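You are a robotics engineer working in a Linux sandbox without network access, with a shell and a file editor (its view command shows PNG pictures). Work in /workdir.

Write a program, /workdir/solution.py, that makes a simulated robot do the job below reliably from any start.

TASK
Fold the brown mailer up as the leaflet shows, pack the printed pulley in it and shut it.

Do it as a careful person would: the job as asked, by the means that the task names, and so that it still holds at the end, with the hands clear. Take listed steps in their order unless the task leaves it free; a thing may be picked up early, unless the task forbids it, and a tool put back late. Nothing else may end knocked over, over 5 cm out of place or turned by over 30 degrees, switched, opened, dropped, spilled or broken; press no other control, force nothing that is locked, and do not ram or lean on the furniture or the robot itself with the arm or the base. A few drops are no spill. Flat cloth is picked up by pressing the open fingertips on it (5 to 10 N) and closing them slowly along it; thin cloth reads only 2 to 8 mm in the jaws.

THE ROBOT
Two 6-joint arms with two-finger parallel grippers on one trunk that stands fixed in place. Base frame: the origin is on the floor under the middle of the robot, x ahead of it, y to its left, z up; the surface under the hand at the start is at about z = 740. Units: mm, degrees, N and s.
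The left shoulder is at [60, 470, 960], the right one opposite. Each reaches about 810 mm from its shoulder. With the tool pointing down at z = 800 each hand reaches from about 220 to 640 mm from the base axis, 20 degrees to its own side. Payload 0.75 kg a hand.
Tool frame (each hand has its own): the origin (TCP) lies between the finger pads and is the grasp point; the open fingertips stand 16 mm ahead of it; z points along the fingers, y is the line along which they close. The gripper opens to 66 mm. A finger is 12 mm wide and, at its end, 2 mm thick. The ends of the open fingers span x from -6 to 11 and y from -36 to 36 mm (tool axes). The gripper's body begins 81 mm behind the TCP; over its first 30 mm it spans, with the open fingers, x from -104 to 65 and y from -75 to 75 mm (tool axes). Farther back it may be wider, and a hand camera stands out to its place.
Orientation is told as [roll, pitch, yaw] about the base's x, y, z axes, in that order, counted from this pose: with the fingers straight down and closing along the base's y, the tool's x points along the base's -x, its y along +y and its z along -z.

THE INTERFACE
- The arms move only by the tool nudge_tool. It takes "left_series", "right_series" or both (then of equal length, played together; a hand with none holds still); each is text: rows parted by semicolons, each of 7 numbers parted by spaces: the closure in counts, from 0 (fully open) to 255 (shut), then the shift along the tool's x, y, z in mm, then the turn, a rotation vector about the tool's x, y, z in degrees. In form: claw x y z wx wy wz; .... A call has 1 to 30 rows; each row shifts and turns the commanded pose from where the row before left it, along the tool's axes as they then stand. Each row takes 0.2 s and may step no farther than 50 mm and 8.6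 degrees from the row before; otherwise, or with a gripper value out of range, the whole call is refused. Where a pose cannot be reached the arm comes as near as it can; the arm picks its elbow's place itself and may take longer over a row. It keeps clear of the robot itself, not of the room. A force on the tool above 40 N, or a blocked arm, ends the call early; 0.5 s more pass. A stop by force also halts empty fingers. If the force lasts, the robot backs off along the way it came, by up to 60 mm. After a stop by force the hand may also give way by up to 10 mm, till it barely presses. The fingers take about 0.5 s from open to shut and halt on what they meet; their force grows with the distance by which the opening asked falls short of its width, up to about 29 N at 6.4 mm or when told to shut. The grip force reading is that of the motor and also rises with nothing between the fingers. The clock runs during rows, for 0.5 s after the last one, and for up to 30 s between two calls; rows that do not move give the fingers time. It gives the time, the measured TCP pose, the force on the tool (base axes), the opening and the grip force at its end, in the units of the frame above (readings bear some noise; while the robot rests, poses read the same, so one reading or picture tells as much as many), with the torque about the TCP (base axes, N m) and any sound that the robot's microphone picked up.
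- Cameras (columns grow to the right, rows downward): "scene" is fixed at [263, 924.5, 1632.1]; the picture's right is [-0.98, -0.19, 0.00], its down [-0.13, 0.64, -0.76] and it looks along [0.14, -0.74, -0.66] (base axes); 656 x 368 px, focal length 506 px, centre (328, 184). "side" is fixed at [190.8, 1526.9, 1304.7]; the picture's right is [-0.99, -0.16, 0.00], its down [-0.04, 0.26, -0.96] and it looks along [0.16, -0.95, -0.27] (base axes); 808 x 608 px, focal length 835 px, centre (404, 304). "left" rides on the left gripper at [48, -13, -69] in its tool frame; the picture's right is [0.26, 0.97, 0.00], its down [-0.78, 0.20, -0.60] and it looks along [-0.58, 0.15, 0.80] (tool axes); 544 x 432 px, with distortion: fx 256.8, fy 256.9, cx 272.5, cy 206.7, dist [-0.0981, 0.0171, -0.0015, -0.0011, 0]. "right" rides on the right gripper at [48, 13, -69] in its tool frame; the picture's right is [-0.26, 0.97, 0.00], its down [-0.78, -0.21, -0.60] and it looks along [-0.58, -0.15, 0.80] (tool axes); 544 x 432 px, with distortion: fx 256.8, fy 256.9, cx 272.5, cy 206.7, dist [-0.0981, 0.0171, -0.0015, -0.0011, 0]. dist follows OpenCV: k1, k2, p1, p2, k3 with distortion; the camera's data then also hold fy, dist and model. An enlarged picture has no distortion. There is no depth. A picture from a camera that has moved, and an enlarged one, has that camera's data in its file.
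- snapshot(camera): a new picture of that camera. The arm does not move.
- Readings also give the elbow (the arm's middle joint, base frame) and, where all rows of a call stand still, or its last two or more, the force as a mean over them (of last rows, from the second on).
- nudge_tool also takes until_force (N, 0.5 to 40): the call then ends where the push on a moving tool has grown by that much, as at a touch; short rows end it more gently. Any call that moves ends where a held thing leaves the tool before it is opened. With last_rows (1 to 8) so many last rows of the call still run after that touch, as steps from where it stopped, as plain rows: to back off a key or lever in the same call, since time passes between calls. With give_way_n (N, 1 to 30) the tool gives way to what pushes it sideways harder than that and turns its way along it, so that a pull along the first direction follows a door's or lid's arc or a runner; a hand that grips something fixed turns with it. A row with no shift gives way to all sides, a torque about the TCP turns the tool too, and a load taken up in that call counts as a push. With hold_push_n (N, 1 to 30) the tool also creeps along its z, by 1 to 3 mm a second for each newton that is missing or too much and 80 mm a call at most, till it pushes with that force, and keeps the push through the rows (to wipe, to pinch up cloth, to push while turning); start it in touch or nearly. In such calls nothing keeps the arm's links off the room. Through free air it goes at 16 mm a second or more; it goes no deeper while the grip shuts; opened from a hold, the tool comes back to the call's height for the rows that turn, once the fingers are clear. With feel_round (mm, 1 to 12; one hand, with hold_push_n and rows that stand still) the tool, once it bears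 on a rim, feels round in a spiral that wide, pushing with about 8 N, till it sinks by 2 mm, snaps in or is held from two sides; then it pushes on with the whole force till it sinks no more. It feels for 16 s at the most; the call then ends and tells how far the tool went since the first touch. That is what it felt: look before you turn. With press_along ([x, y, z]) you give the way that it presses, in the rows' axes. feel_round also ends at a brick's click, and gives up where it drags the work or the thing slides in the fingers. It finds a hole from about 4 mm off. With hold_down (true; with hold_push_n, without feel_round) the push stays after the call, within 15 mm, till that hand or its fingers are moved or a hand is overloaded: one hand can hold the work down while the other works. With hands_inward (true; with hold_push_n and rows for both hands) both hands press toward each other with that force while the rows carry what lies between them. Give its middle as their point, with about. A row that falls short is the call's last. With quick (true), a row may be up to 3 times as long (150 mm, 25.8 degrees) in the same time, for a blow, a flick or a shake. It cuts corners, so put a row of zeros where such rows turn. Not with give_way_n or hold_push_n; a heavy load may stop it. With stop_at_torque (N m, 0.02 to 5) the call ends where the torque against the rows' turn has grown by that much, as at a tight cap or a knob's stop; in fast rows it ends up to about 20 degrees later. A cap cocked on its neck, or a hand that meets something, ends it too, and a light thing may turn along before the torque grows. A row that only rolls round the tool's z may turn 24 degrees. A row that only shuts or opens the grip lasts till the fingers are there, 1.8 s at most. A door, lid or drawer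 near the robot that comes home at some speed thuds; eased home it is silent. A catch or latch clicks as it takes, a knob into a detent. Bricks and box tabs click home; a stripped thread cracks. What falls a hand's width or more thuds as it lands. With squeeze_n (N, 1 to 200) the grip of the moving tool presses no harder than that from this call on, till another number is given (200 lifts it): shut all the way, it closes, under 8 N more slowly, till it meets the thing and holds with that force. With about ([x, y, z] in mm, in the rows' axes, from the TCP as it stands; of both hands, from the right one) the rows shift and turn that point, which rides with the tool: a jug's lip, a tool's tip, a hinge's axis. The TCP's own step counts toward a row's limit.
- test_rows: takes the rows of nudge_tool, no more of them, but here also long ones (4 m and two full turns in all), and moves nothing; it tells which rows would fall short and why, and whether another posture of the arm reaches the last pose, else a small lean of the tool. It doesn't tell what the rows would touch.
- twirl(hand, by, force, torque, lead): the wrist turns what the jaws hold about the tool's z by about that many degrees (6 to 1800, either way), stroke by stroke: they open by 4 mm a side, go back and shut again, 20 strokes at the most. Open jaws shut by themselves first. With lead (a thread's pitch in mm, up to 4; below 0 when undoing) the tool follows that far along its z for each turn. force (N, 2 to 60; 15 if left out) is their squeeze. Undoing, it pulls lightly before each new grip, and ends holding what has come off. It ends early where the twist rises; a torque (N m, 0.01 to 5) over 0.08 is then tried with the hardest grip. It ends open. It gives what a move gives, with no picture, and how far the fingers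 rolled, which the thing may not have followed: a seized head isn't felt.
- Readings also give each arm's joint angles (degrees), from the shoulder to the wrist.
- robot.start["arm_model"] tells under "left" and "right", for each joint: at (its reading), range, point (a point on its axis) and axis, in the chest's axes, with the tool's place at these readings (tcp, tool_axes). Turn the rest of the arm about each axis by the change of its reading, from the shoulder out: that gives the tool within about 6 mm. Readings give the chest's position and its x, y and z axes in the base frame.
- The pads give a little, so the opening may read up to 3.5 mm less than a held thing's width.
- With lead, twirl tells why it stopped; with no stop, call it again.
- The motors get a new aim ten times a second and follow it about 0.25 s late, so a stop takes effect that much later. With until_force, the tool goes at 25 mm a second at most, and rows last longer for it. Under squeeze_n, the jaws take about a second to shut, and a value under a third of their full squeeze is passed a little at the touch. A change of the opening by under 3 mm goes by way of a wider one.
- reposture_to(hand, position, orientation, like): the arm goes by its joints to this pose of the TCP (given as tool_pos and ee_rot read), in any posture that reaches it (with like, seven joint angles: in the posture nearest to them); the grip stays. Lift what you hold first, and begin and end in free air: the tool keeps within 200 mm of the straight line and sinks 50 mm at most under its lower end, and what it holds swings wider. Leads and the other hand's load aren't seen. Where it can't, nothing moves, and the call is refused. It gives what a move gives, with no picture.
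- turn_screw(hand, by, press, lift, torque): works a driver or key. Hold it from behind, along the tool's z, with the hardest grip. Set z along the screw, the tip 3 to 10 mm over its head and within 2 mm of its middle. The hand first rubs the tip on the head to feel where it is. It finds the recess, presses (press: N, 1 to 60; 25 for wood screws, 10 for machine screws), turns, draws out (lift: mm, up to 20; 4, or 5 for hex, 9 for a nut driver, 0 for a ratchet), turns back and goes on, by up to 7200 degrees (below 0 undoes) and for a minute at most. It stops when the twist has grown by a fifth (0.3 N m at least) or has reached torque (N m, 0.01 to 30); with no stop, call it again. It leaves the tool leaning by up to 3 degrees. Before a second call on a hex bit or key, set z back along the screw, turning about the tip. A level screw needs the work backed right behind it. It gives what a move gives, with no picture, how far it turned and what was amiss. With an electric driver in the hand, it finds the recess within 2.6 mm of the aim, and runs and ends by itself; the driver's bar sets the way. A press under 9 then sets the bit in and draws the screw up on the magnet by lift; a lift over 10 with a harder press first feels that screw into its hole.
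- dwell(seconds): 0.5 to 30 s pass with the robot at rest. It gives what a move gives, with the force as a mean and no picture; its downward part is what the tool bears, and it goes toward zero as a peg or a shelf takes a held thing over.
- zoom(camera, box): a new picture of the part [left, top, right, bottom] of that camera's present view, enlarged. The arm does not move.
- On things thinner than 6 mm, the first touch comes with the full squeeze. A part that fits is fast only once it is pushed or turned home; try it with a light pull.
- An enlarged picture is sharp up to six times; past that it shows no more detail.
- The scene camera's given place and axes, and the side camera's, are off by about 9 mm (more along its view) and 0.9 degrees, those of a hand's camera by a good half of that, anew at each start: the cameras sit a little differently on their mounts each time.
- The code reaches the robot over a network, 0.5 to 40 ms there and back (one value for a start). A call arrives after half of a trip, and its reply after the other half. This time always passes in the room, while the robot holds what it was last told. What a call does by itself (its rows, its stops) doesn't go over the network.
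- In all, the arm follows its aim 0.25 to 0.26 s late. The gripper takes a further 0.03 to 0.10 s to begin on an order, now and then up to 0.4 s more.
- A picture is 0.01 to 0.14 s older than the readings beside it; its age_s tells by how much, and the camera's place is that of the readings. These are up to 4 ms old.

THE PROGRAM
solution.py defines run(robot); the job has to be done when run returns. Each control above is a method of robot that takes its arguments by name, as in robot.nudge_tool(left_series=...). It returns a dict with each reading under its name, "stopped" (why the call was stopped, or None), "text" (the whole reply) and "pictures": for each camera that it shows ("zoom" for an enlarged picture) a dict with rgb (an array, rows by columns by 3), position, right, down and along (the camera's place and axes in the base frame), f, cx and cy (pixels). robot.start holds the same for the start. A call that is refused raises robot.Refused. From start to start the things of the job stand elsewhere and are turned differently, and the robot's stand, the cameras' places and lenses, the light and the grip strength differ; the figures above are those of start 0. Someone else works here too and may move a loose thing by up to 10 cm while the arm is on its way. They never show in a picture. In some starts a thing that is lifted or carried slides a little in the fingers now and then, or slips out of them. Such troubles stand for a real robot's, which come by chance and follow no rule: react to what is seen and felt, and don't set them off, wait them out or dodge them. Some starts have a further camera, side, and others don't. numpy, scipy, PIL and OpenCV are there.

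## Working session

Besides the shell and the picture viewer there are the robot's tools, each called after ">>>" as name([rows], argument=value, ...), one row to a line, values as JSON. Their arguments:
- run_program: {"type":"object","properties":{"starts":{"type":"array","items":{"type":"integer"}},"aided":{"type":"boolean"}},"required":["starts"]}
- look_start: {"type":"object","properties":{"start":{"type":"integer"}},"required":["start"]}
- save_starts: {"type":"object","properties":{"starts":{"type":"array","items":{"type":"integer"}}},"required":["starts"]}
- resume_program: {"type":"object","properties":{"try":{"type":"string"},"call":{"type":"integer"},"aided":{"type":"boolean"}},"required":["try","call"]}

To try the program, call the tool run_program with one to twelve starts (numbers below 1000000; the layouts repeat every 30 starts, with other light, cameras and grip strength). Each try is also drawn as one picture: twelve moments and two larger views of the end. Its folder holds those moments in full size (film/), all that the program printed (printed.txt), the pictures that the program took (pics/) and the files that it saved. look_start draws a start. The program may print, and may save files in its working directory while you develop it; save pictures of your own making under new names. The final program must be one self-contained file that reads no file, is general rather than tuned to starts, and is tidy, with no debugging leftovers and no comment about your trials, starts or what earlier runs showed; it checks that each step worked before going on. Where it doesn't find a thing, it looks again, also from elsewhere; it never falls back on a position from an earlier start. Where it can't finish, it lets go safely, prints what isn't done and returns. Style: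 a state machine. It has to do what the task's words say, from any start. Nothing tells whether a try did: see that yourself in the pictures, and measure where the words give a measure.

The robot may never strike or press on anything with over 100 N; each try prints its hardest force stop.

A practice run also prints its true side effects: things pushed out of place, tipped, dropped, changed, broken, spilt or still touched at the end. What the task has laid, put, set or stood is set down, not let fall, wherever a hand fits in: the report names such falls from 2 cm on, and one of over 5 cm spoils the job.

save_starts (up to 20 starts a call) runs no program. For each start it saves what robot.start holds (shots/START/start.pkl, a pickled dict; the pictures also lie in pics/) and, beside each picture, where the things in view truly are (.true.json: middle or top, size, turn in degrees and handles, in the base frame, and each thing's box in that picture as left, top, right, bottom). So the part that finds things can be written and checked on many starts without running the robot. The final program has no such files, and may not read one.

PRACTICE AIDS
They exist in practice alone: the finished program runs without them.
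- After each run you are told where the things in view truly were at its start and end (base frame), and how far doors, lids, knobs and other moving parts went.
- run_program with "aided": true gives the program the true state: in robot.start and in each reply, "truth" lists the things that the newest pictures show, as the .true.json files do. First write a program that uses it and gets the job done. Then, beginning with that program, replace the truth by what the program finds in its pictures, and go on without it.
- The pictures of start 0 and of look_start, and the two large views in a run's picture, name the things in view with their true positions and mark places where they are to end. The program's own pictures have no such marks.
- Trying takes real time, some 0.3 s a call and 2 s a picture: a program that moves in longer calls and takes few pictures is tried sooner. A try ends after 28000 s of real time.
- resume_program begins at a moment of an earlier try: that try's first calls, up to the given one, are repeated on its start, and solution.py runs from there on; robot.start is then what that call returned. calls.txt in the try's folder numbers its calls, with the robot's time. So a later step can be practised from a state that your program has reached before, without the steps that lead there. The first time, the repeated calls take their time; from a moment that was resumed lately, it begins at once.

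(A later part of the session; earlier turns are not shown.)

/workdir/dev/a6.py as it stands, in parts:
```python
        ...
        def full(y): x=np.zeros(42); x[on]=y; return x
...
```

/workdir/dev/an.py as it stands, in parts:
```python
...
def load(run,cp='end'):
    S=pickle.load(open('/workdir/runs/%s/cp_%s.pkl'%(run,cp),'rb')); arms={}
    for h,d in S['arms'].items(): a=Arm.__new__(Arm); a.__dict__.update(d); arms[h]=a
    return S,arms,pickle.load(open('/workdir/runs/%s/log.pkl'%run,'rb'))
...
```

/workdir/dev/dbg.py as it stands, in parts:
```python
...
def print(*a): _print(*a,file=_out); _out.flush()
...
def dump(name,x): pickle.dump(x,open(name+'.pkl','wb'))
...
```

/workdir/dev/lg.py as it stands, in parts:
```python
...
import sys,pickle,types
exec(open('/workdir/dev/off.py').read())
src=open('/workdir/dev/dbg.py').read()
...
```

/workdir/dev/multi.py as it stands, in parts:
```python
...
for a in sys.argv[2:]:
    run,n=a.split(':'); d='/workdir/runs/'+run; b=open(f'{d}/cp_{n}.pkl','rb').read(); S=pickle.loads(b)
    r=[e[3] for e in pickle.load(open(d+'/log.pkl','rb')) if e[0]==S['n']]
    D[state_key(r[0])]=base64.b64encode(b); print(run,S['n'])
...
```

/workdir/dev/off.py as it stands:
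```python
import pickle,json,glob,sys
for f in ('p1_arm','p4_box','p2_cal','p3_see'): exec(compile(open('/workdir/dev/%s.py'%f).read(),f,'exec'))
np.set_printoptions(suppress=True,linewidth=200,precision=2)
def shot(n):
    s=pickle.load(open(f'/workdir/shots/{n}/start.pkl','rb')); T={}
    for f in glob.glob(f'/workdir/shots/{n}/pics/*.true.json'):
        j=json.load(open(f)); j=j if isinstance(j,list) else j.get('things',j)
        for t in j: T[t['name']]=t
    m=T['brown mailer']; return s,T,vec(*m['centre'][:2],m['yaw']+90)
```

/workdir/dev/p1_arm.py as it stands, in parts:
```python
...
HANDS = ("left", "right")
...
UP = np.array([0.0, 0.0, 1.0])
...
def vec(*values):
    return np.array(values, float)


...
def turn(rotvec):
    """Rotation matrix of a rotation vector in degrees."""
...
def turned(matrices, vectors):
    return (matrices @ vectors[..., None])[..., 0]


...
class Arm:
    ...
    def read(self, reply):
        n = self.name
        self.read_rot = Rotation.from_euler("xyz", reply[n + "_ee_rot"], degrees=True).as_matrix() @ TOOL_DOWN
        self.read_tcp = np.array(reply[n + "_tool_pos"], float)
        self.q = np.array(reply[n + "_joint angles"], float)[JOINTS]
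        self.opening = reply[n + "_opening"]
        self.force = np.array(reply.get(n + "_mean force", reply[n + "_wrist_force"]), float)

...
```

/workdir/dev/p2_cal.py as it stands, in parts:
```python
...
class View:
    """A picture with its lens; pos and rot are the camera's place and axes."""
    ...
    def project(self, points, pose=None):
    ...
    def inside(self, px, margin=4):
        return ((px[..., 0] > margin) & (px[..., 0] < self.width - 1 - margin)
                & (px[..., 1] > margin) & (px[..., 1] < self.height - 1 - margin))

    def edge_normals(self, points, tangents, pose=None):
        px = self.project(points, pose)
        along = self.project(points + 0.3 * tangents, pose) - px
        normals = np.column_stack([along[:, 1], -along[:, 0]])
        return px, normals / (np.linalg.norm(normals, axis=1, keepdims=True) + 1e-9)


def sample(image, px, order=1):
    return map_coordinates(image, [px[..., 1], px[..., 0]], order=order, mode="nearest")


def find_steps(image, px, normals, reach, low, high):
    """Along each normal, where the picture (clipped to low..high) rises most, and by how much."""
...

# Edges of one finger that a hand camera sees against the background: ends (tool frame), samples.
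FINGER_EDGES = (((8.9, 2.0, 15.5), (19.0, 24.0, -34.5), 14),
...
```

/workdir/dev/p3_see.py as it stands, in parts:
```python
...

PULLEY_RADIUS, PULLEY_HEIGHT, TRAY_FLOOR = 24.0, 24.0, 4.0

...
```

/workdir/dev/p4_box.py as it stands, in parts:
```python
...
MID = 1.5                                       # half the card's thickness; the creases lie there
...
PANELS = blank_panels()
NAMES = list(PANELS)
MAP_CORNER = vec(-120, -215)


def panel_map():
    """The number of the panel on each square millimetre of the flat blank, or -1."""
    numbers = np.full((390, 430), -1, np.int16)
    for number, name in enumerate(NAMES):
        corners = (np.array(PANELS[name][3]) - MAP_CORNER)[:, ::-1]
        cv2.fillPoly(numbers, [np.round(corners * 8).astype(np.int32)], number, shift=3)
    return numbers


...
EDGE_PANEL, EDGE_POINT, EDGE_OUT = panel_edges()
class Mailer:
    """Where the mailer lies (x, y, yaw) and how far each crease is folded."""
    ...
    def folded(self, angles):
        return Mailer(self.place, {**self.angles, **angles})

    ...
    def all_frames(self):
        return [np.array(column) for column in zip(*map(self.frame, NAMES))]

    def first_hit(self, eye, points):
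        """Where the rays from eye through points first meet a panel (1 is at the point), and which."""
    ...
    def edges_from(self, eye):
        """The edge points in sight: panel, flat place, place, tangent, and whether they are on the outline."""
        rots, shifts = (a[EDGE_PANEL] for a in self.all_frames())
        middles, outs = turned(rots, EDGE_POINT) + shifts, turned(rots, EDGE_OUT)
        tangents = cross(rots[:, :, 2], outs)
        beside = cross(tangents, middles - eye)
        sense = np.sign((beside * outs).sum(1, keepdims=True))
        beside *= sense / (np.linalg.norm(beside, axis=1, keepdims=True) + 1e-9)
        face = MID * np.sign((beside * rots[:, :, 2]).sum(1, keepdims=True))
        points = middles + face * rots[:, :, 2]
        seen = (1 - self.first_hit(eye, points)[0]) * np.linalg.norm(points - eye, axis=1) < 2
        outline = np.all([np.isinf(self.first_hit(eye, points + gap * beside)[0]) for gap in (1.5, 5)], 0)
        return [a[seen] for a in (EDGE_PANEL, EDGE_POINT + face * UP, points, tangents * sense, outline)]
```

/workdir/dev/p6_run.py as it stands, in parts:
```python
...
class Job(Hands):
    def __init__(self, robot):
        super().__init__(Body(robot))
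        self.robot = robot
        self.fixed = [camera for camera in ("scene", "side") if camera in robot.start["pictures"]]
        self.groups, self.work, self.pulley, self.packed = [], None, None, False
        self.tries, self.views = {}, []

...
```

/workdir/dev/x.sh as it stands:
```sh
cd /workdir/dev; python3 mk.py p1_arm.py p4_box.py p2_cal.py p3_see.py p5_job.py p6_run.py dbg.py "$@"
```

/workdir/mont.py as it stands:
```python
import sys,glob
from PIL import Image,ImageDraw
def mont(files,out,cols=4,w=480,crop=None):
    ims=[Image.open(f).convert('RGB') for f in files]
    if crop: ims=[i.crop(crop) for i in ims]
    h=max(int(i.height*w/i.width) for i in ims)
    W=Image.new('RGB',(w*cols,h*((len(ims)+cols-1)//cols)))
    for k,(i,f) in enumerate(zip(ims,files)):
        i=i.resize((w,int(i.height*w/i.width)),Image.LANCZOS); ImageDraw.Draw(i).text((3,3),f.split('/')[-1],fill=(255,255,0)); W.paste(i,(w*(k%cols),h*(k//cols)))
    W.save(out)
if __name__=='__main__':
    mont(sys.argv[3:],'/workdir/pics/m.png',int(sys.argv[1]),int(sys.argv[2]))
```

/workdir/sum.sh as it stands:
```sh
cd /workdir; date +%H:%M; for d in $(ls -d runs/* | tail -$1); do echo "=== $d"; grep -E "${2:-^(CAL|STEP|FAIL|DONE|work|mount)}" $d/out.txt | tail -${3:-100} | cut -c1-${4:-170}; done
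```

>>> run_program(starts=[16,2,7,11], aided=true)

```text
start 16: the program ran to its end; ended at 866 s after 457 calls; force stops 0; side effects: none; picture: runs/048_start16/film.png
truly, at the start (base frame, mm): brown mailer middle [355.0, 66.0, 741.0], turned -82.0 degrees; printed pulley middle [345.0, 341.0, 756.0], turned 176.0 degrees; brown mailer inside top [359.0, 67.0, 743.0], turned -82.0 degrees; brown mailer right outer wall middle [372.0, -48.0, 741.0], turned to -0.0 degrees (shut 90.0, open 0.0); brown mailer right wall top middle [377.0, -77.0, 741.0], turned to 0.0 degrees (shut 90.0, open 0.0); brown mailer right front ear middle [293.0, -53.0, 741.0], turned to -0.0 degrees (shut 90.0, open 0.0); brown mailer right inner wall middle [381.0, -106.0, 741.0], turned to 0.0 degrees (shut 90.0, open 0.0); order tray middle [345.0, 341.0, 745.0], turned 176.0 degrees; brown mailer right back ear middle [450.0, -29.0, 741.0], turned to 0.0 degrees (shut 90.0, open 0.0); brown mailer front wall middle [276.0, 54.0, 741.0], turned to 0.0 degrees (shut 90.0, open 0.0); brown mailer back wall middle [435.0, 78.0, 741.0], turned to -0.0 degrees (shut 90.0, open 0.0); brown mailer right lid wing middle [528.0, -5.0, 741.0], turned to 0.0 degrees (shut 90.0, open 0.0); brown mailer left inner wall middle [330.0, 239.0, 741.0], turned to 0.0 degrees (shut 90.0, open 0.0); brown mailer left back ear middle [418.0, 185.0, 741.0], turned to 0.0 degrees (shut 90.0, open 0.0); brown mailer lid middle [513.0, 90.0, 741.0], turned to -0.0 degrees (shut 90.0, open 0.0); brown mailer left wall top middle [334.0, 210.0, 741.0], turned to 0.0 degrees (shut 90.0, open 0.0)
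truly, at the end (base frame, mm): brown mailer middle [381.0, -16.0, 741.0], turned -96.0 degrees; printed pulley middle [389.0, -19.0, 755.0], turned 86.0 degrees; brown mailer inside top [385.0, -17.0, 743.0], turned -96.0 degrees; brown mailer left wall top middle [391.0, 69.0, 795.0], turned to 81.1 degrees (shut 90.0, open 0.0); brown mailer right wall top middle [372.0, -101.0, 795.0], turned to 86.6 degrees (shut 90.0, open 0.0); brown mailer left front ear middle [361.0, 72.0, 767.0], turned to 89.5 degrees (shut 90.0, open 0.0); brown mailer left lid wing middle [392.0, 59.0, 773.0], turned to 92.5 degrees (shut 90.0, open 0.0); brown mailer left outer wall middle [391.0, 72.0, 768.0], turned to 89.5 degrees (shut 90.0, open 0.0); brown mailer left inner wall middle [390.0, 65.0, 770.0], turned to 98.0 degrees (shut 90.0, open 0.0); brown mailer right outer wall middle [371.0, -104.0, 768.0], turned to 89.5 degrees (shut 90.0, open 0.0); brown mailer right lid wing middle [375.0, -92.0, 773.0], turned to 92.3 degrees (shut 90.0, open 0.0); brown mailer right inner wall middle [372.0, -97.0, 769.0], turned to 92.6 degrees (shut 90.0, open 0.0); brown mailer right back ear middle [402.0, -104.0, 767.0], turned to 89.5 degrees (shut 90.0, open 0.0); brown mailer lid middle [384.0, -16.0, 793.0], turned to 92.7 degrees (shut 90.0, open 0.0); brown mailer front wall middle [328.0, -10.0, 768.0], turned to 90.0 degrees (shut 90.0, open 0.0); brown mailer tuck flap middle [331.0, -10.0, 768.0], turned to 86.6 degrees (shut 90.0, open 0.0)
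truly, parts that move: brown mailer right outer wall turns from 90 (shut) to 0 (open) degrees: -0 at the start, -0.1 to 90.6 on the way, 89.5 at the end; brown mailer right wall top turns from 90 (shut) to 0 (open) degrees: 0 at the start, -1.1 to 98.3 on the way, 86.6 at the end; brown mailer right front ear turns from 90 (shut) to 0 (open) degrees: -0 at the start, -10 to 149.4 on the way, 89.5 at the end; brown mailer right inner wall turns from 90 (shut) to 0 (open) degrees: 0 at the start, 0 to 110 on the way, 92.6 at the end; brown mailer right back ear turns from 90 (shut) to 0 (open) degrees: 0 at the start, -27.8 to 142.7 on the way, 89.5 at the end; brown mailer front wall turns from 90 (shut) to 0 (open) degrees: 0 at the start, 0 to 139.5 on the way, 90 at the end; brown mailer back wall turns from 90 (shut) to 0 (open) degrees: -0 at the start, -0 to 89.4 on the way, 89.3 at the end; brown mailer right lid wing turns from 90 (shut) to 0 (open) degrees: 0 at the start, -10 to 154.9 on the way, 92.3 at the end

start 2: the program ran to its end; ended at 832 s after 424 calls; force stops 0; side effects: none; picture: runs/048_start2/film.png
truly, at the start (base frame, mm): brown mailer middle [368.0, 38.0, 741.0], turned -101.0 degrees; printed pulley middle [513.0, 294.0, 756.0], turned -5.0 degrees; brown mailer inside top [371.0, 37.0, 743.0], turned -101.0 degrees; brown mailer right front ear middle [269.0, -53.0, 741.0], turned to -0.0 degrees (shut 90.0, open 0.0); brown mailer right outer wall middle [346.0, -75.0, 741.0], turned to -0.0 degrees (shut 90.0, open 0.0); brown mailer front wall middle [289.0, 53.0, 741.0], turned to 0.0 degrees (shut 90.0, open 0.0); brown mailer left inner wall middle [401.0, 209.0, 741.0], turned to 0.0 degrees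 (shut 90.0, open 0.0); brown mailer right wall top middle [340.0, -104.0, 741.0], turned to 0.0 degrees (shut 90.0, open 0.0); brown mailer left wall top middle [395.0, 180.0, 741.0], turned to 0.0 degrees (shut 90.0, open 0.0); brown mailer right inner wall middle [335.0, -133.0, 741.0], turned to 0.0 degrees (shut 90.0, open 0.0); brown mailer left outer wall middle [389.0, 151.0, 741.0], turned to -0.0 degrees (shut 90.0, open 0.0); order tray middle [513.0, 294.0, 745.0], turned -5.0 degrees; brown mailer right back ear middle [425.0, -83.0, 741.0], turned to 0.0 degrees (shut 90.0, open 0.0); brown mailer left front ear middle [310.0, 160.0, 741.0], turned to -0.0 degrees (shut 90.0, open 0.0); brown mailer left back ear middle [466.0, 130.0, 741.0], turned to 0.0 degrees (shut 90.0, open 0.0); brown mailer back wall middle [447.0, 23.0, 741.0], turned to -0.0 degrees (shut 90.0, open 0.0)
truly, at the end (base frame, mm): brown mailer middle [369.0, -11.0, 742.0], turned -95.0 degrees; printed pulley middle [375.0, -16.0, 755.0], turned -98.0 degrees; brown mailer inside top [373.0, -11.0, 743.0], turned -95.0 degrees; brown mailer left wall top middle [377.0, 74.0, 795.0], turned to 79.8 degrees (shut 90.0, open 0.0); brown mailer right wall top middle [361.0, -96.0, 794.0], turned to 95.0 degrees (shut 90.0, open 0.0); brown mailer left front ear middle [346.0, 77.0, 767.0], turned to 89.5 degrees (shut 90.0, open 0.0); brown mailer left lid wing middle [376.0, 65.0, 773.0], turned to 93.8 degrees (shut 90.0, open 0.0); brown mailer left outer wall middle [378.0, 77.0, 768.0], turned to 89.6 degrees (shut 90.0, open 0.0); brown mailer left inner wall middle [377.0, 70.0, 770.0], turned to 99.3 degrees (shut 90.0, open 0.0); brown mailer right outer wall middle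 [361.0, -99.0, 768.0], turned to 89.5 degrees (shut 90.0, open 0.0); brown mailer right lid wing middle [362.0, -87.0, 773.0], turned to 91.5 degrees (shut 90.0, open 0.0); brown mailer right inner wall middle [361.0, -92.0, 768.0], turned to 84.8 degrees (shut 90.0, open 0.0); brown mailer right back ear middle [391.0, -98.0, 766.0], turned to 89.5 degrees (shut 90.0, open 0.0); brown mailer lid middle [369.0, -11.0, 792.0], turned to 91.1 degrees (shut 90.0, open 0.0); brown mailer front wall middle [315.0, -6.0, 768.0], turned to 89.0 degrees (shut 90.0, open 0.0); brown mailer tuck flap middle [318.0, -6.0, 767.0], turned to 88.5 degrees (shut 90.0, open 0.0)
truly, parts that move: brown mailer right front ear turns from 90 (shut) to 0 (open) degrees: -0 at the start, -17.2 to 149.4 on the way, 89.5 at the end; brown mailer right outer wall turns from 90 (shut) to 0 (open) degrees: -0 at the start, -0.1 to 90.5 on the way, 89.5 at the end; brown mailer front wall turns from 90 (shut) to 0 (open) degrees: 0 at the start, 0 to 142.4 on the way, 89 at the end; brown mailer left inner wall turns from 90 (shut) to 0 (open) degrees: 0 at the start, 0 to 109.9 on the way, 99.3 at the end; brown mailer right wall top turns from 90 (shut) to 0 (open) degrees: 0 at the start, -1 to 98.4 on the way, 95 at the end; brown mailer left wall top turns from 90 (shut) to 0 (open) degrees: 0 at the start, -0.9 to 97.3 on the way, 79.8 at the end; brown mailer right inner wall turns from 90 (shut) to 0 (open) degrees: 0 at the start, 0 to 110.1 on the way, 84.8 at the end; brown mailer left outer wall turns from 90 (shut) to 0 (open) degrees: -0 at the start, -1.6 to 90.5 on the way, 89.6 at the end

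start 7: the program ran to its end; ended at 251 s after 122 calls; force stops 0; side effects: po box is still touched; picture: runs/048_start7/film.png
truly, at the start (base frame, mm): brown mailer middle [300.0, -136.0, 741.0], turned -117.0 degrees; printed pulley middle [533.0, 20.0, 756.0], turned 121.0 degrees; brown mailer inside top [304.0, -137.0, 743.0], turned -117.0 degrees; brown mailer right lid wing middle [400.0, -294.0, 741.0], turned to 0.0 degrees (shut 90.0, open 0.0); brown mailer tuck flap middle [510.0, -241.0, 741.0], turned to -0.0 degrees (shut 90.0, open 0.0); mailer leaflet middle [561.0, -530.0, 873.0], turned -123.0 degrees; brown mailer lid middle [443.0, -207.0, 741.0], turned to -0.0 degrees (shut 90.0, open 0.0); brown mailer right back ear middle [322.0, -268.0, 741.0], turned to 0.0 degrees (shut 90.0, open 0.0); brown mailer back wall middle [372.0, -172.0, 741.0], turned to -0.0 degrees (shut 90.0, open 0.0); brown mailer right outer wall middle [249.0, -238.0, 741.0], turned to -0.0 degrees (shut 90.0, open 0.0); brown mailer right wall top middle [235.0, -265.0, 741.0], turned to 0.0 degrees (shut 90.0, open 0.0); brown mailer right inner wall middle [222.0, -291.0, 741.0], turned to 0.0 degrees (shut 90.0, open 0.0); brown mailer left lid wing middle [487.0, -122.0, 741.0], turned to 0.0 degrees (shut 90.0, open 0.0); brown mailer left back ear middle [420.0, -74.0, 741.0], turned to 0.0 degrees (shut 90.0, open 0.0); brown mailer right front ear middle [181.0, -197.0, 741.0], turned to -0.0 degrees (shut 90.0, open 0.0); brown mailer front wall middle [229.0, -100.0, 741.0], turned to 0.0 degrees (shut 90.0, open 0.0)
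truly, at the end (base frame, mm): brown mailer middle [383.0, -115.0, 741.0], turned -102.0 degrees; printed pulley middle [546.0, 38.0, 756.0], turned 111.0 degrees; brown mailer inside top [386.0, -116.0, 743.0], turned -102.0 degrees; brown mailer front wall middle [328.0, -104.0, 768.0], turned to 87.1 degrees (shut 90.0, open 0.0); brown mailer left front ear middle [349.0, 3.0, 767.0], turned to -3.1 degrees (shut 90.0, open 0.0); brown mailer left outer wall middle [406.0, -2.0, 742.0], turned to 0.1 degrees (shut 90.0, open 0.0); brown mailer right lid wing middle [520.0, -241.0, 747.0], turned to -0.9 degrees (shut 90.0, open 0.0); brown mailer left wall top middle [412.0, 27.0, 742.0], turned to 0.3 degrees (shut 90.0, open 0.0); brown mailer right back ear middle [438.0, -237.0, 743.0], turned to 0.7 degrees (shut 90.0, open 0.0); brown mailer back wall middle [462.0, -131.0, 743.0], turned to 3.7 degrees (shut 90.0, open 0.0); brown mailer left back ear middle [481.0, -25.0, 750.0], turned to 16.8 degrees (shut 90.0, open 0.0); brown mailer left inner wall middle [417.0, 56.0, 742.0], turned to 0.4 degrees (shut 90.0, open 0.0); brown mailer lid middle [539.0, -147.0, 748.0], turned to -0.7 degrees (shut 90.0, open 0.0); brown mailer right front ear middle [302.0, -208.0, 766.0], turned to -13.2 degrees (shut 90.0, open 0.0); brown mailer right outer wall middle [360.0, -228.0, 742.0], turned to 0.2 degrees (shut 90.0, open 0.0); brown mailer tuck flap middle [612.0, -162.0, 751.0], turned to -0.0 degrees (shut 90.0, open 0.0)
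truly, parts that move: brown mailer right lid wing turns from 90 (shut) to 0 (open) degrees: 0 at the start, -0.9 to 0.4 on the way, -0.9 at the end; brown mailer tuck flap turns from 90 (shut) to 0 (open) degrees: -0 at the start, -0 to -0 on the way, -0 at the end; brown mailer lid turns from 90 (shut) to 0 (open) degrees: -0 at the start, -0.7 to -0 on the way, -0.7 at the end; brown mailer right back ear turns from 90 (shut) to 0 (open) degrees: 0 at the start, 0 to 0.8 on the way, 0.7 at the end; brown mailer back wall turns from 90 (shut) to 0 (open) degrees: -0 at the start, -0 to 22.2 on the way, 3.7 at the end; brown mailer right outer wall turns from 90 (shut) to 0 (open) degrees: -0 at the start, -0 to 0.9 on the way, 0.2 at the end; brown mailer right wall top turns from 90 (shut) to 0 (open) degrees: 0 at the start, 0 to 0 on the way, -0 at the end; brown mailer right inner wall turns from 90 (shut) to 0 (open) degrees: 0 at the start, 0 to 0 on the way, -0 at the end

start 11: the program ran to its end; ended at 861 s after 439 calls; force stops 0; side effects: none; picture: runs/048_start11/film.png
truly, at the start (base frame, mm): brown mailer middle [282.0, 23.0, 741.0], turned -114.0 degrees; printed pulley middle [491.0, 320.0, 756.0], turned -172.0 degrees; brown mailer inside top [286.0, 21.0, 743.0], turned -114.0 degrees; brown mailer right outer wall middle [236.0, -82.0, 741.0], turned to -0.0 degrees (shut 90.0, open 0.0); brown mailer right back ear middle [311.0, -108.0, 741.0], turned to 0.0 degrees (shut 90.0, open 0.0); brown mailer back wall middle [356.0, -10.0, 741.0], turned to -0.0 degrees (shut 90.0, open 0.0); brown mailer right wall top middle [224.0, -110.0, 741.0], turned to 0.0 degrees (shut 90.0, open 0.0); order tray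 middle [491.0, 320.0, 745.0], turned -172.0 degrees; brown mailer right inner wall middle [212.0, -137.0, 741.0], turned to 0.0 degrees (shut 90.0, open 0.0); brown mailer right front ear middle [166.0, -44.0, 741.0], turned to -0.0 degrees (shut 90.0, open 0.0); brown mailer front wall middle [209.0, 55.0, 741.0], turned to 0.0 degrees (shut 90.0, open 0.0); brown mailer right lid wing middle [390.0, -130.0, 741.0], turned to 0.0 degrees (shut 90.0, open 0.0); brown mailer left inner wall middle [353.0, 182.0, 741.0], turned to 0.0 degrees (shut 90.0, open 0.0); brown mailer lid middle [428.0, -42.0, 741.0], turned to -0.0 degrees (shut 90.0, open 0.0); brown mailer left wall top middle [341.0, 155.0, 741.0], turned to 0.0 degrees (shut 90.0, open 0.0); brown mailer left back ear middle [399.0, 90.0, 741.0], turned to 0.0 degrees (shut 90.0, open 0.0)
truly, at the end (base frame, mm): brown mailer middle [354.0, -7.0, 741.0], turned -93.0 degrees; printed pulley middle [368.0, -9.0, 755.0], turned 102.0 degrees; brown mailer left wall top middle [359.0, 79.0, 795.0], turned to 79.9 degrees (shut 90.0, open 0.0); brown mailer right wall top middle [349.0, -92.0, 795.0], turned to 87.7 degrees (shut 90.0, open 0.0); brown mailer left front ear middle [328.0, 80.0, 767.0], turned to 89.5 degrees (shut 90.0, open 0.0); brown mailer left lid wing middle [358.0, 69.0, 773.0], turned to 92.6 degrees (shut 90.0, open 0.0); brown mailer left outer wall middle [359.0, 82.0, 768.0], turned to 89.6 degrees (shut 90.0, open 0.0); brown mailer left inner wall middle [358.0, 75.0, 770.0], turned to 99.2 degrees (shut 90.0, open 0.0); brown mailer right outer wall middle [349.0, -95.0, 768.0], turned to 89.5 degrees (shut 90.0, open 0.0); brown mailer right lid wing middle [350.0, -83.0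, 773.0], turned to 91.7 degrees (shut 90.0, open 0.0); brown mailer right inner wall middle [350.0, -88.0, 769.0], turned to 91.5 degrees (shut 90.0, open 0.0); brown mailer lid middle [354.0, -7.0, 792.0], turned to 91.2 degrees (shut 90.0, open 0.0); brown mailer right back ear middle [379.0, -93.0, 766.0], turned to 89.5 degrees (shut 90.0, open 0.0); brown mailer front wall middle [300.0, -4.0, 768.0], turned to 89.1 degrees (shut 90.0, open 0.0); brown mailer tuck flap middle [303.0, -4.0, 767.0], turned to 88.3 degrees (shut 90.0, open 0.0); brown mailer back wall middle [407.0, -9.0, 768.0], turned to 91.3 degrees (shut 90.0, open 0.0)
truly, parts that move: brown mailer right outer wall turns from 90 (shut) to 0 (open) degrees: -0 at the start, -0.1 to 90.5 on the way, 89.5 at the end; brown mailer right back ear turns from 90 (shut) to 0 (open) degrees: 0 at the start, -27.8 to 144.8 on the way, 89.5 at the end; brown mailer back wall turns from 90 (shut) to 0 (open) degrees: -0 at the start, -0 to 91.5 on the way, 91.3 at the end; brown mailer right wall top turns from 90 (shut) to 0 (open) degrees: 0 at the start, -1 to 98.1 on the way, 87.7 at the end; brown mailer right inner wall turns from 90 (shut) to 0 (open) degrees: 0 at the start, 0 to 109.6 on the way, 91.5 at the end; brown mailer right front ear turns from 90 (shut) to 0 (open) degrees: -0 at the start, -15.1 to 146.8 on the way, 89.5 at the end; brown mailer front wall turns from 90 (shut) to 0 (open) degrees: 0 at the start, 0 to 141.9 on the way, 89.1 at the end; brown mailer right lid wing turns from 90 (shut) to 0 (open) degrees: 0 at the start, -12.4 to 154 on the way, 91.7 at the end
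```

```bash
cd /workdir; sh sum.sh 4 "^(CAL|FAIL|DONE|work|LOOK|<run|Assert|.*Error)" 100 150 | sed -E 's/lfe=(89|90) rfe=(89|90) //; s/lbe=(89|90) rbe=(89|90) //'
```

```text
21:07
=== runs/048_start11
CAL (282.0 23.0 -24.0)  (283.3 22.9 -24.2) 
work [364 -20 -5] [498 326 744]
CAL (363.0 -11.0 -7.0)  (364.2 -11.3 -7.7) 
LOOK #73 (364.2 -11.3 -7.0) F=16 lfe=10
LOOK #93 (367.2 -9.3 -8.0) F=85 lfe=-3 rfe=-2
LOOK #141 (368.2 -9.3 -8.0) F=83 B=85 lid=4 lfe=-3 rfe=-2 lbe=-3 rbe=-14
LOOK #172 (371.2 -11.3 -8.0) F=78 B=81 lid=4 lfe=-3 rfe=85 lbe=-3 rbe=83
LOOK #203 (372.2 -10.3 -8.0) F=78 B=78 lid=4 lfe=85 rfe=85 lbe=83 rbe=83
LOOK #216 (373.2 -9.3 -8.0) F=85 B=89 lid=6 lfe=85 rfe=85 lbe=83 rbe=83
LOOK #265 (369.2 -11.3 -7.0) F=90 B=87 lid=5 lfe=90 rfe=84 lbe=89 rbe=83 lo=90 lt=80 li=100
LOOK #312 (365.2 -10.3 -7.0) F=90 B=87 lid=5 lbe=89 rbe=83 lo=90 lt=80 li=99 ro=90 rt=80 ri=99
LOOK #332 (363.2 -9.3 -7.0) F=90 B=86 lid=3 flap=-6 lbe=89 rbe=83 lo=90 lt=80 li=99 ro=90 rt=80 ri=99 rw=92
LOOK #355 (362.2 -6.3 -6.0) F=90 B=86 lid=3 flap=-6 lbe=89 rbe=83 lo=90 lt=80 li=99 ro=90 rt=80 ri=99 lw=93 rw=92
LOOK #377 (362.2 -6.3 -6.0) F=90 B=86 lid=3 flap=-6 lo=90 lt=80 li=99 ro=90 rt=80 ri=99 lw=93 rw=92
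LOOK #398 (363.2 -6.3 -7.0) F=90 B=86 lid=5 flap=52 lo=90 lt=80 li=99 ro=90 rt=80 ri=99 lw=93 rw=92
LOOK #437 (355.2 -7.3 -3.0) F=89 B=91 lid=91 flap=88 lo=90 lt=80 li=99 ro=90 rt=88 ri=92 lw=93 rw=92
DONE
=== runs/048_start16
CAL (355.0 66.0 8.0)  (359.3 67.2 8.6) 
work [364 -20 -5] [348 343 744]
CAL (366.0 -13.0 -1.0)  (369.5 -10.9 -0.6) 
CAL (366.0 -19.0 -5.0)  (370.3 -18.3 -4.7) 
LOOK #95 (372.3 -18.3 -4.0) F=16 lfe=10
LOOK #115 (377.3 -18.3 -6.0) F=83 lfe=-2
LOOK #178 (379.3 -17.3 -6.0) F=80 B=86 lid=3 lfe=-2 lbe=-4
LOOK #209 (382.3 -19.3 -6.0) F=77 B=82 lid=3 lfe=-2 rfe=86 lbe=-4 rbe=82
LOOK #240 (384.3 -17.3 -6.0) F=77 B=80 lid=4 lfe=85 rfe=86 lbe=85 rbe=82
LOOK #253 (388.3 -15.3 -6.0) F=83 B=89 lid=6 lfe=85 rfe=86 lbe=85 rbe=82
LOOK #290 (385.3 -16.3 -6.0) F=89 B=86 lid=5 lfe=90 rfe=86 lbe=89 rbe=82 lo=90 lt=81 li=98
LOOK #329 (381.3 -16.3 -6.0) F=90 B=86 lid=5 lo=90 lt=81 li=98 ro=90 rt=80 ri=99
LOOK #351 (380.3 -15.3 -6.0) F=90 B=86 lid=3 flap=-5 lo=90 lt=81 li=98 ro=90 rt=80 ri=99 rw=92
LOOK #374 (381.3 -15.3 -6.0) F=90 B=86 lid=3 flap=-4 lo=90 lt=81 li=98 ro=90 rt=80 ri=99 lw=93 rw=92
LOOK #396 (381.3 -15.3 -6.0) F=90 B=86 lid=3 flap=-4 lo=90 lt=81 li=98 ro=90 rt=80 ri=99 lw=93 rw=92
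LOOK #419 (383.3 -15.3 -6.0) F=90 B=86 lid=5 flap=52 lo=90 lt=81 li=98 ro=90 rt=86 ri=93 lw=92 rw=92
LOOK #455 (385.3 -15.3 -6.0) F=90 B=89 lid=93 flap=87 lo=90 lt=81 li=98 ro=90 rt=87 ri=93 lw=92 rw=92
DONE
=== runs/048_start2
CAL (368.0 38.0 -11.0)  (371.3 33.8 -11.7) 
work [364 -25 -5] [520 286 744]
CAL (366.0 -13.0 -6.0)  (369.6 -17.9 -6.3) 
LOOK #70 (369.6 -17.9 -5.0) F=16 lfe=10
LOOK #90 (372.6 -14.9 -7.0) F=85 lfe=-3 rfe=-6
LOOK #139 (376.6 -13.9 -6.0) F=82 B=85 lid=4 lfe=-3 rfe=-6 lbe=-3
LOOK #170 (380.6 -15.9 -5.0) F=78 B=81 lid=4 lfe=-3 rfe=86 lbe=-3 rbe=82
LOOK #201 (382.6 -14.9 -5.0) F=78 B=80 lid=4 lfe=87 rfe=86 lbe=83 rbe=82
LOOK #214 (382.6 -14.9 -6.0) F=85 B=88 lid=7 lfe=87 rfe=86 lbe=83 rbe=82
LOOK #256 (380.6 -15.9 -5.0) F=89 B=86 lid=7 lfe=90 rfe=86 lbe=89 rbe=82 lo=90 lt=80 li=99
LOOK #299 (375.6 -13.9 -5.0) F=90 B=86 lid=7 lbe=89 rbe=82 lo=90 lt=80 li=99 ro=90 rt=80 ri=99
LOOK #318 (373.6 -12.9 -5.0) F=90 B=86 lid=4 flap=-5 lbe=89 rbe=82 lo=90 lt=80 li=99 ro=90 rt=80 ri=99 rw=92
LOOK #341 (371.6 -14.9 -5.0) F=90 B=86 lid=4 flap=-5 lbe=89 rbe=82 lo=90 lt=80 li=99 ro=90 rt=80 ri=99 lw=94 rw=92
LOOK #361 (371.6 -14.9 -5.0) F=90 B=86 lid=4 flap=-5 lo=90 lt=80 li=99 ro=90 rt=80 ri=99 lw=94 rw=92
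LOOK #384 (372.6 -13.9 -5.0) F=90 B=86 lid=7 flap=50 lo=90 lt=80 li=99 ro=90 rt=93 ri=86 lw=94 rw=92
LOOK #422 (372.6 -15.9 -5.0) F=89 B=91 lid=91 flap=88 lo=90 lt=80 li=99 ro=90 rt=95 ri=85 lw=94 rw=92
DONE
=== runs/048_start7
CAL (300.0 -136.0 -27.0)  (300.4 -136.6 -26.2) 
work [372 -125 -11] [534 22 744]
CAL (376.0 -123.0 -12.0)  (376.4 -122.1 -11.6) 
LOOK #70 (377.4 -121.1 -12.0) F=17 lfe=10
LOOK #90 (380.4 -119.1 -13.0) F=87 lfe=-3 rfe=-13
FAIL    ~~~^^
<run_path>.Trouble: the right wing is not in the grip
```

```bash
cd /workdir/dev; python3 - <<'E'
s=open('p4_box.py').read()
a=s.index('        outline = np.all(')
s=s[:a]+'''        (near, _), (far, behind) = (self.first_hit(eye, points + gap * beside) for gap in (1.5, 5))
        level = np.abs((self.all_frames()[0][behind, :, 2] * rots[:, :, 2]).sum(1)) > 0.98
        seen &= ~(level & (np.abs(far - 1) < 0.04))
        return [a[seen] for a in (EDGE_PANEL, EDGE_POINT + face * UP, points, tangents * sense, np.isinf(np.minimum(near, far)))]
'''
s=s.replace('''NAMES = list(PANELS)
''','''NAMES = list(PANELS)
CORNERS = [np.array([(u, v, MID) for u, v in PANELS[name][3]]) for name in NAMES]
''').replace('''    for number, name in enumerate(NAMES):
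        corners = np.array([(u, v, MID) for u, v in PANELS[name][3]])
''','''    for number, corners in enumerate(CORNERS):
''')
open('p4_box.py','w').write(s)
s=open('p3_see.py').read()
s=s.replace('''PULLEY_RADIUS, PULLEY_HEIGHT''','''def area_score(views, box):
    """How much card, and how little else, the pictures show where the mailer would be."""
    corners = [c @ rot.T + shift for c, rot, shift in zip(CORNERS, *box.all_frames())]
    ends, score = np.cumsum([len(c) for c in corners])[:-1], 0
    for view in views:
        mask = np.zeros(view.card.shape, np.uint8)
        for px in np.split(np.clip(view.project(np.vstack(corners)) * 4, -8000, 8000).astype(np.int32), ends):
            cv2.fillPoly(mask, [px], 1, shift=2)
        score += cv2.mean(view.card, mask)[0] * cv2.countNonZero(mask)
    return score / 60


def edge_score(views, box):
    """How many of the edges that the mailer would show against itself are in the pictures."""
    score = 0
    for view in views:
        _, _, points, tangents, outline = box.edges_from(view.pos)
        px, normals = view.edge_normals(points[~outline], tangents[~outline])
        contrast = find_contrast(view.shade, px, normals, 2)[1]
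        score += (np.interp(contrast, [0.04, 0.16], [-0.5, 0.5]) * view.clear_at(px)).sum()
    return score


def search_place(views, box):
    """The place, up to a hand's length from the given one, where the pictures show the mailer."""
    for reach, swing, count in ((125, 30, 5), (25, 16, 2), (10, 6, 2), (4, 2, 1)):
        steps = np.linspace(-1, 1, 2 * count + 1)
        tried = (Mailer(box.place + vec(x * reach, y * reach, a * swing), box.angles)
                 for x in steps for y in steps for a in np.linspace(-1, 1, 5))
        box = max(tried, key=lambda b: area_score(views, b))
    return box


def search_folds(views, box, names):
    """The angles of these creases that the pictures show; the given ones stay unless others fit better."""
    expected = box.angles

    def score(b):
        return area_score(views, b) + edge_score(views, b) - sum(min(abs(b.angles[n] - expected[n]) / 5, 3) for n in names)

    box = max((box.folded({n: expected[n] * share for n in names}) for share in np.linspace(0, 1, 11)), key=score)
    for name in names * min(len(names), 2):
        box = max((box.folded({name: a}) for a in [box.angles[name], *range(-12, 105, 4)]), key=score)
    return box


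def refine_mailer(views, box, names):
    """Fits the place and these creases to the edges; also gives the share of the outline that fits."""
    start, x = box, np.zeros(3 + len(names) + 6 * len(views))
    spread = np.r_[30, 30, 15, np.full(len(names), 5.0), np.tile([0.5, 0.5, 0.5, 0.15, 0.15, 0.15], len(views))]

    def unpack(x):
        angles = {name: start.angles[name] + change for name, change in zip(names, x[3:])}
        cameras = [(v.pos + c[:3], turn(c[3:]) @ v.rot) for v, c in zip(views, x[3 + len(names):].reshape(-1, 6))]
        return Mailer(start.place + x[:3], {**start.angles, **angles}), cameras

    def gaps(x):
        box, cameras = unpack(x)
        rots, shifts = box.all_frames()
        return np.concatenate([((view.project(turned(rots[panel], flat) + shifts[panel], camera) - hits) * normals).sum(1)
                               for view, camera, (panel, flat, hits, normals) in zip(views, cameras, matches)])

    for reach in (14, 9, 6, 4, 3):
        box, cameras = unpack(x)
        matches, weights, due = [], [], 1
        for view, camera in zip(views, cameras):
            panel, flat, points, tangents, outline = box.edges_from(camera[0])
            px, normals = view.edge_normals(points, tangents, camera)
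            outer, rise = find_steps(-view.tint, px, normals, reach, -1, 0)
            inner, contrast = find_contrast(view.shade, px, normals, min(reach, 4))
            hits = np.where(outline[:, None], outer, inner)
            ok = np.where(outline, rise > 0.2, contrast > 0.1) & view.clear_at(hits)
            matches.append([a[ok] for a in (panel, flat, hits, normals)])
            weights.append(np.where(outline, 1, 0.3)[ok])
            due += (outline & view.clear_at(px)).sum()
        weights = np.concatenate(weights)
        x = least_squares(lambda x: np.r_[robust(gaps(x), reach / 4) * weights, 1.5 * x / spread], x, x_scale=spread, max_nfev=6).x
    return unpack(x)[0], (np.abs(gaps(x)[weights == 1]) < 2).sum() / max(due, 80)


PULLEY_RADIUS, PULLEY_HEIGHT''',1)
open('p3_see.py','w').write(s)
s=open('p2_cal.py').read()
s=s.replace('''    def edge_normals(''','''    def clear_at(self, px):
        return self.inside(px) & (sample(self.robot, px, 0) == 0)

    def edge_normals(''')
s=s.replace('''# Edges of one finger''','''def find_contrast(image, px, normals, reach):
    """Along each normal, where the picture changes most either way, and by how much."""
    s = np.arange(-reach - 1, reach + 1.01, 0.5)
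    across = px[:, None] + normals[:, None] * s[:, None]
    profile = sum(sample(image, across + t * normals[:, None, ::-1] * vec(1, -1)) for t in (-2, 0, 2)) / 3
    change = np.abs(profile[:, 4:] - profile[:, :-4])
    return px + normals * s[2:-2][change.argmax(1)][:, None], change.max(1)


def robust(gaps, scale):
    """These gaps, shrunk so that far ones count little in a sum of squares."""
    return np.sign(gaps) * scale * np.sqrt(np.log1p((gaps / scale) ** 2))


# Edges of one finger''')
open('p2_cal.py','w').write(s)
E
cat > lk.py <<'E'
exec(open('/workdir/dev/off.py').read())
import time,os
SH={'front':'F','back':'B','lid':'lid','flap':'fl'}
for h in HANDS:
    for k,v in (('front ear','fe'),('back ear','be'),('outer','o'),('top','t'),('inner','i'),('wing','w')): SH[h+' '+k]=h[0]+v
def looks(run):
    d='/workdir/runs/'+run; c='/workdir/dev/cache_%s.pkl'%run
    if not os.path.exists(c):
        log={e[0]:e for e in pickle.load(open(d+'/log.pkl','rb'))}; K,LK=pickle.load(open(d+'/views.pkl','rb')); out=[]
        for l in LK:
            ks=[k for k in K if k['n']<=l['n']][-2:]
            out.append((l,[(log[k['n']][3]['pictures'][k['cam']],k) for k in ks]))
        pickle.dump(out,open(c,'wb'))
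    for l,ps in pickle.load(open(c,'rb')):
        vs=[]
        for p,k in ps: v=View(p); v.pos,v.rot,v.hand=k['pos'],k['rot'],k['cam']; vs.append(v)
        prior=Mailer(*l['prior']); yield l['n'],vs,prior,Mailer(l['true'][0]+l['off'],{**prior.angles,**l['true'][1]}),l['true'][1]
def overlay(vs,box,k=2):
    o=[]
    for v in vs:
        im=cv2.resize(v.rgb[...,::-1],None,fx=k,fy=k,interpolation=cv2.INTER_CUBIC)
        _,_,p,t,ol=box.edges_from(v.pos); px=v.project(p)
        for q,a,c in zip(px,ol,v.clear_at(px)): cv2.circle(im,tuple(((q+.5)*k).astype(int).tolist()),1,((0,255,255) if a else (255,0,255)) if c else (128,128,128),-1)
        o.append(im[:350*k,90*k:454*k])
    return np.hstack(o)
E
cat > lt.py <<'E'
exec(open('/workdir/dev/lk.py').read())
for run in sys.argv[1:]:
    last=Mailer([0,0,0]); print(run)
    for n,vs,prior,true,seen in looks(run):
        t=time.time(); names=[k for k in NAMES[1:] if abs(prior.angles[k]-last.angles[k])>1e-6]; last=true
        b,sh0=refine_mailer(vs,prior,[]); b=search_folds(vs,b,names); b,sh=refine_mailer(vs,b,NAMES[1:])
        print(n,'%.0fs %.2f %.2f'%(time.time()-t,sh0,sh),(b.place-true.place).round(1),[SH[k] for k in names],' '.join('%s %.0f/%.0f'%(SH[k],b.angles[k],true.angles[k]) for k in seen if abs(b.angles[k]-true.angles[k])>2.5))
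        cv2.imwrite('/workdir/pics/o_%s_%d.png'%(run,n),overlay(vs,b))
E
python3 lt.py 048_start16 048_start2 | tr -d "',"
```

```text
048_start16
95 2s 0.99 1.00 [-0.8 -0.   0.3] [F lfe] 
115 1s 0.99 1.00 [-0.1  0.4 -0.1] [F] lfe 8/-2
178 1s 0.74 0.98 [-1.5  0.1  0.2] [B] lo 3/0 li -3/1 ro 4/0 rt -2/0 ri -3/-0
209 2s 0.70 0.96 [-0.8  0.9  0.6] [rfe rbe] 
240 2s 0.88 0.98 [-0.2  0.6  0.3] [lfe lbe] lfe 79/85
253 1s 0.59 0.99 [-0.3  0.4 -0.3] [] 
290 3s 0.73 0.99 [-0.3 -0.2  0. ] [lo lt li] lfe 83/90 lbe 82/89 lt 95/81 li 92/98
329 3s 0.99 1.00 [ 0.2  1.7 -0.2] [ro rt ri] rfe 83/90 rbe 82/89 rt 96/80 ri 90/99
351 1s 0.85 0.99 [-0.2  1.4 -0.1] [rw] rw 95/92
374 1s 0.99 0.99 [ 1.1  1.1 -0.1] [lw] lw 98/93 rw 96/92
396 1s 0.99 0.99 [ 1.   0.9 -0.2] [] lw 98/93 rw 96/92
419 1s 0.95 0.99 [ 0.1  0.9 -0.4] [fl] rt 81/86 ri 99/93 lw 100/92 rw 96/92
455 2s 1.00 1.00 [ 0.8  0.5 -0.5] [B lid fl] fl 96/87
048_start2
70 2s 1.00 1.00 [-0.2  0.5 -0.8] [F lfe] 
90 1s 0.98 1.00 [-0.8  0.5 -1.1] [F] lfe 9/-3
139 2s 0.70 0.99 [ 0.  -0.1 -0.7] [B] li -2/1
170 2s 0.66 0.98 [-1.2 -0.2 -0.6] [rfe rbe] lo 5/0 li -2/0 rt -3/0 ri -3/-0 F 81/78
201 2s 0.97 0.99 [-0.5  0.4 -0.9] [lfe lbe] rbe 84/82
214 1s 0.65 1.00 [ 0.   0.3 -0.4] [] F 80/85
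256 3s 0.80 0.99 [-0.3  0.4 -0.8] [lo lt li] lfe 83/90 lbe 82/89 lt 99/80 li 88/99
299 3s 0.99 1.00 [ 1.  -0.2 -0.4] [ro rt ri] rfe 83/90 rt 99/80 ri 88/99
318 2s 0.83 0.99 [ 0.6  0.3 -0.5] [rw] rw 95/92
341 1s 1.00 0.99 [-0.1 -0.  -0.5] [lw] lw 96/94 rw 96/92
361 1s 0.99 0.99 [-0.1  0.2 -0.4] [] rbe 81/89 lw 98/94 rw 97/92
384 1s 0.98 0.99 [ 0.5 -0.3 -0.7] [fl] rt 81/93 ri 99/86 lw 100/94 rw 97/92
422 3s 1.00 0.99 [ 0.3  0.9 -1. ] [B lid fl] lid 95/91 lo 92/90
```

```bash
cd /workdir; python3 mont.py 1 1300 pics/o_048_start2_214.png pics/o_048_start2_384.png
```

```text
(no output)
```

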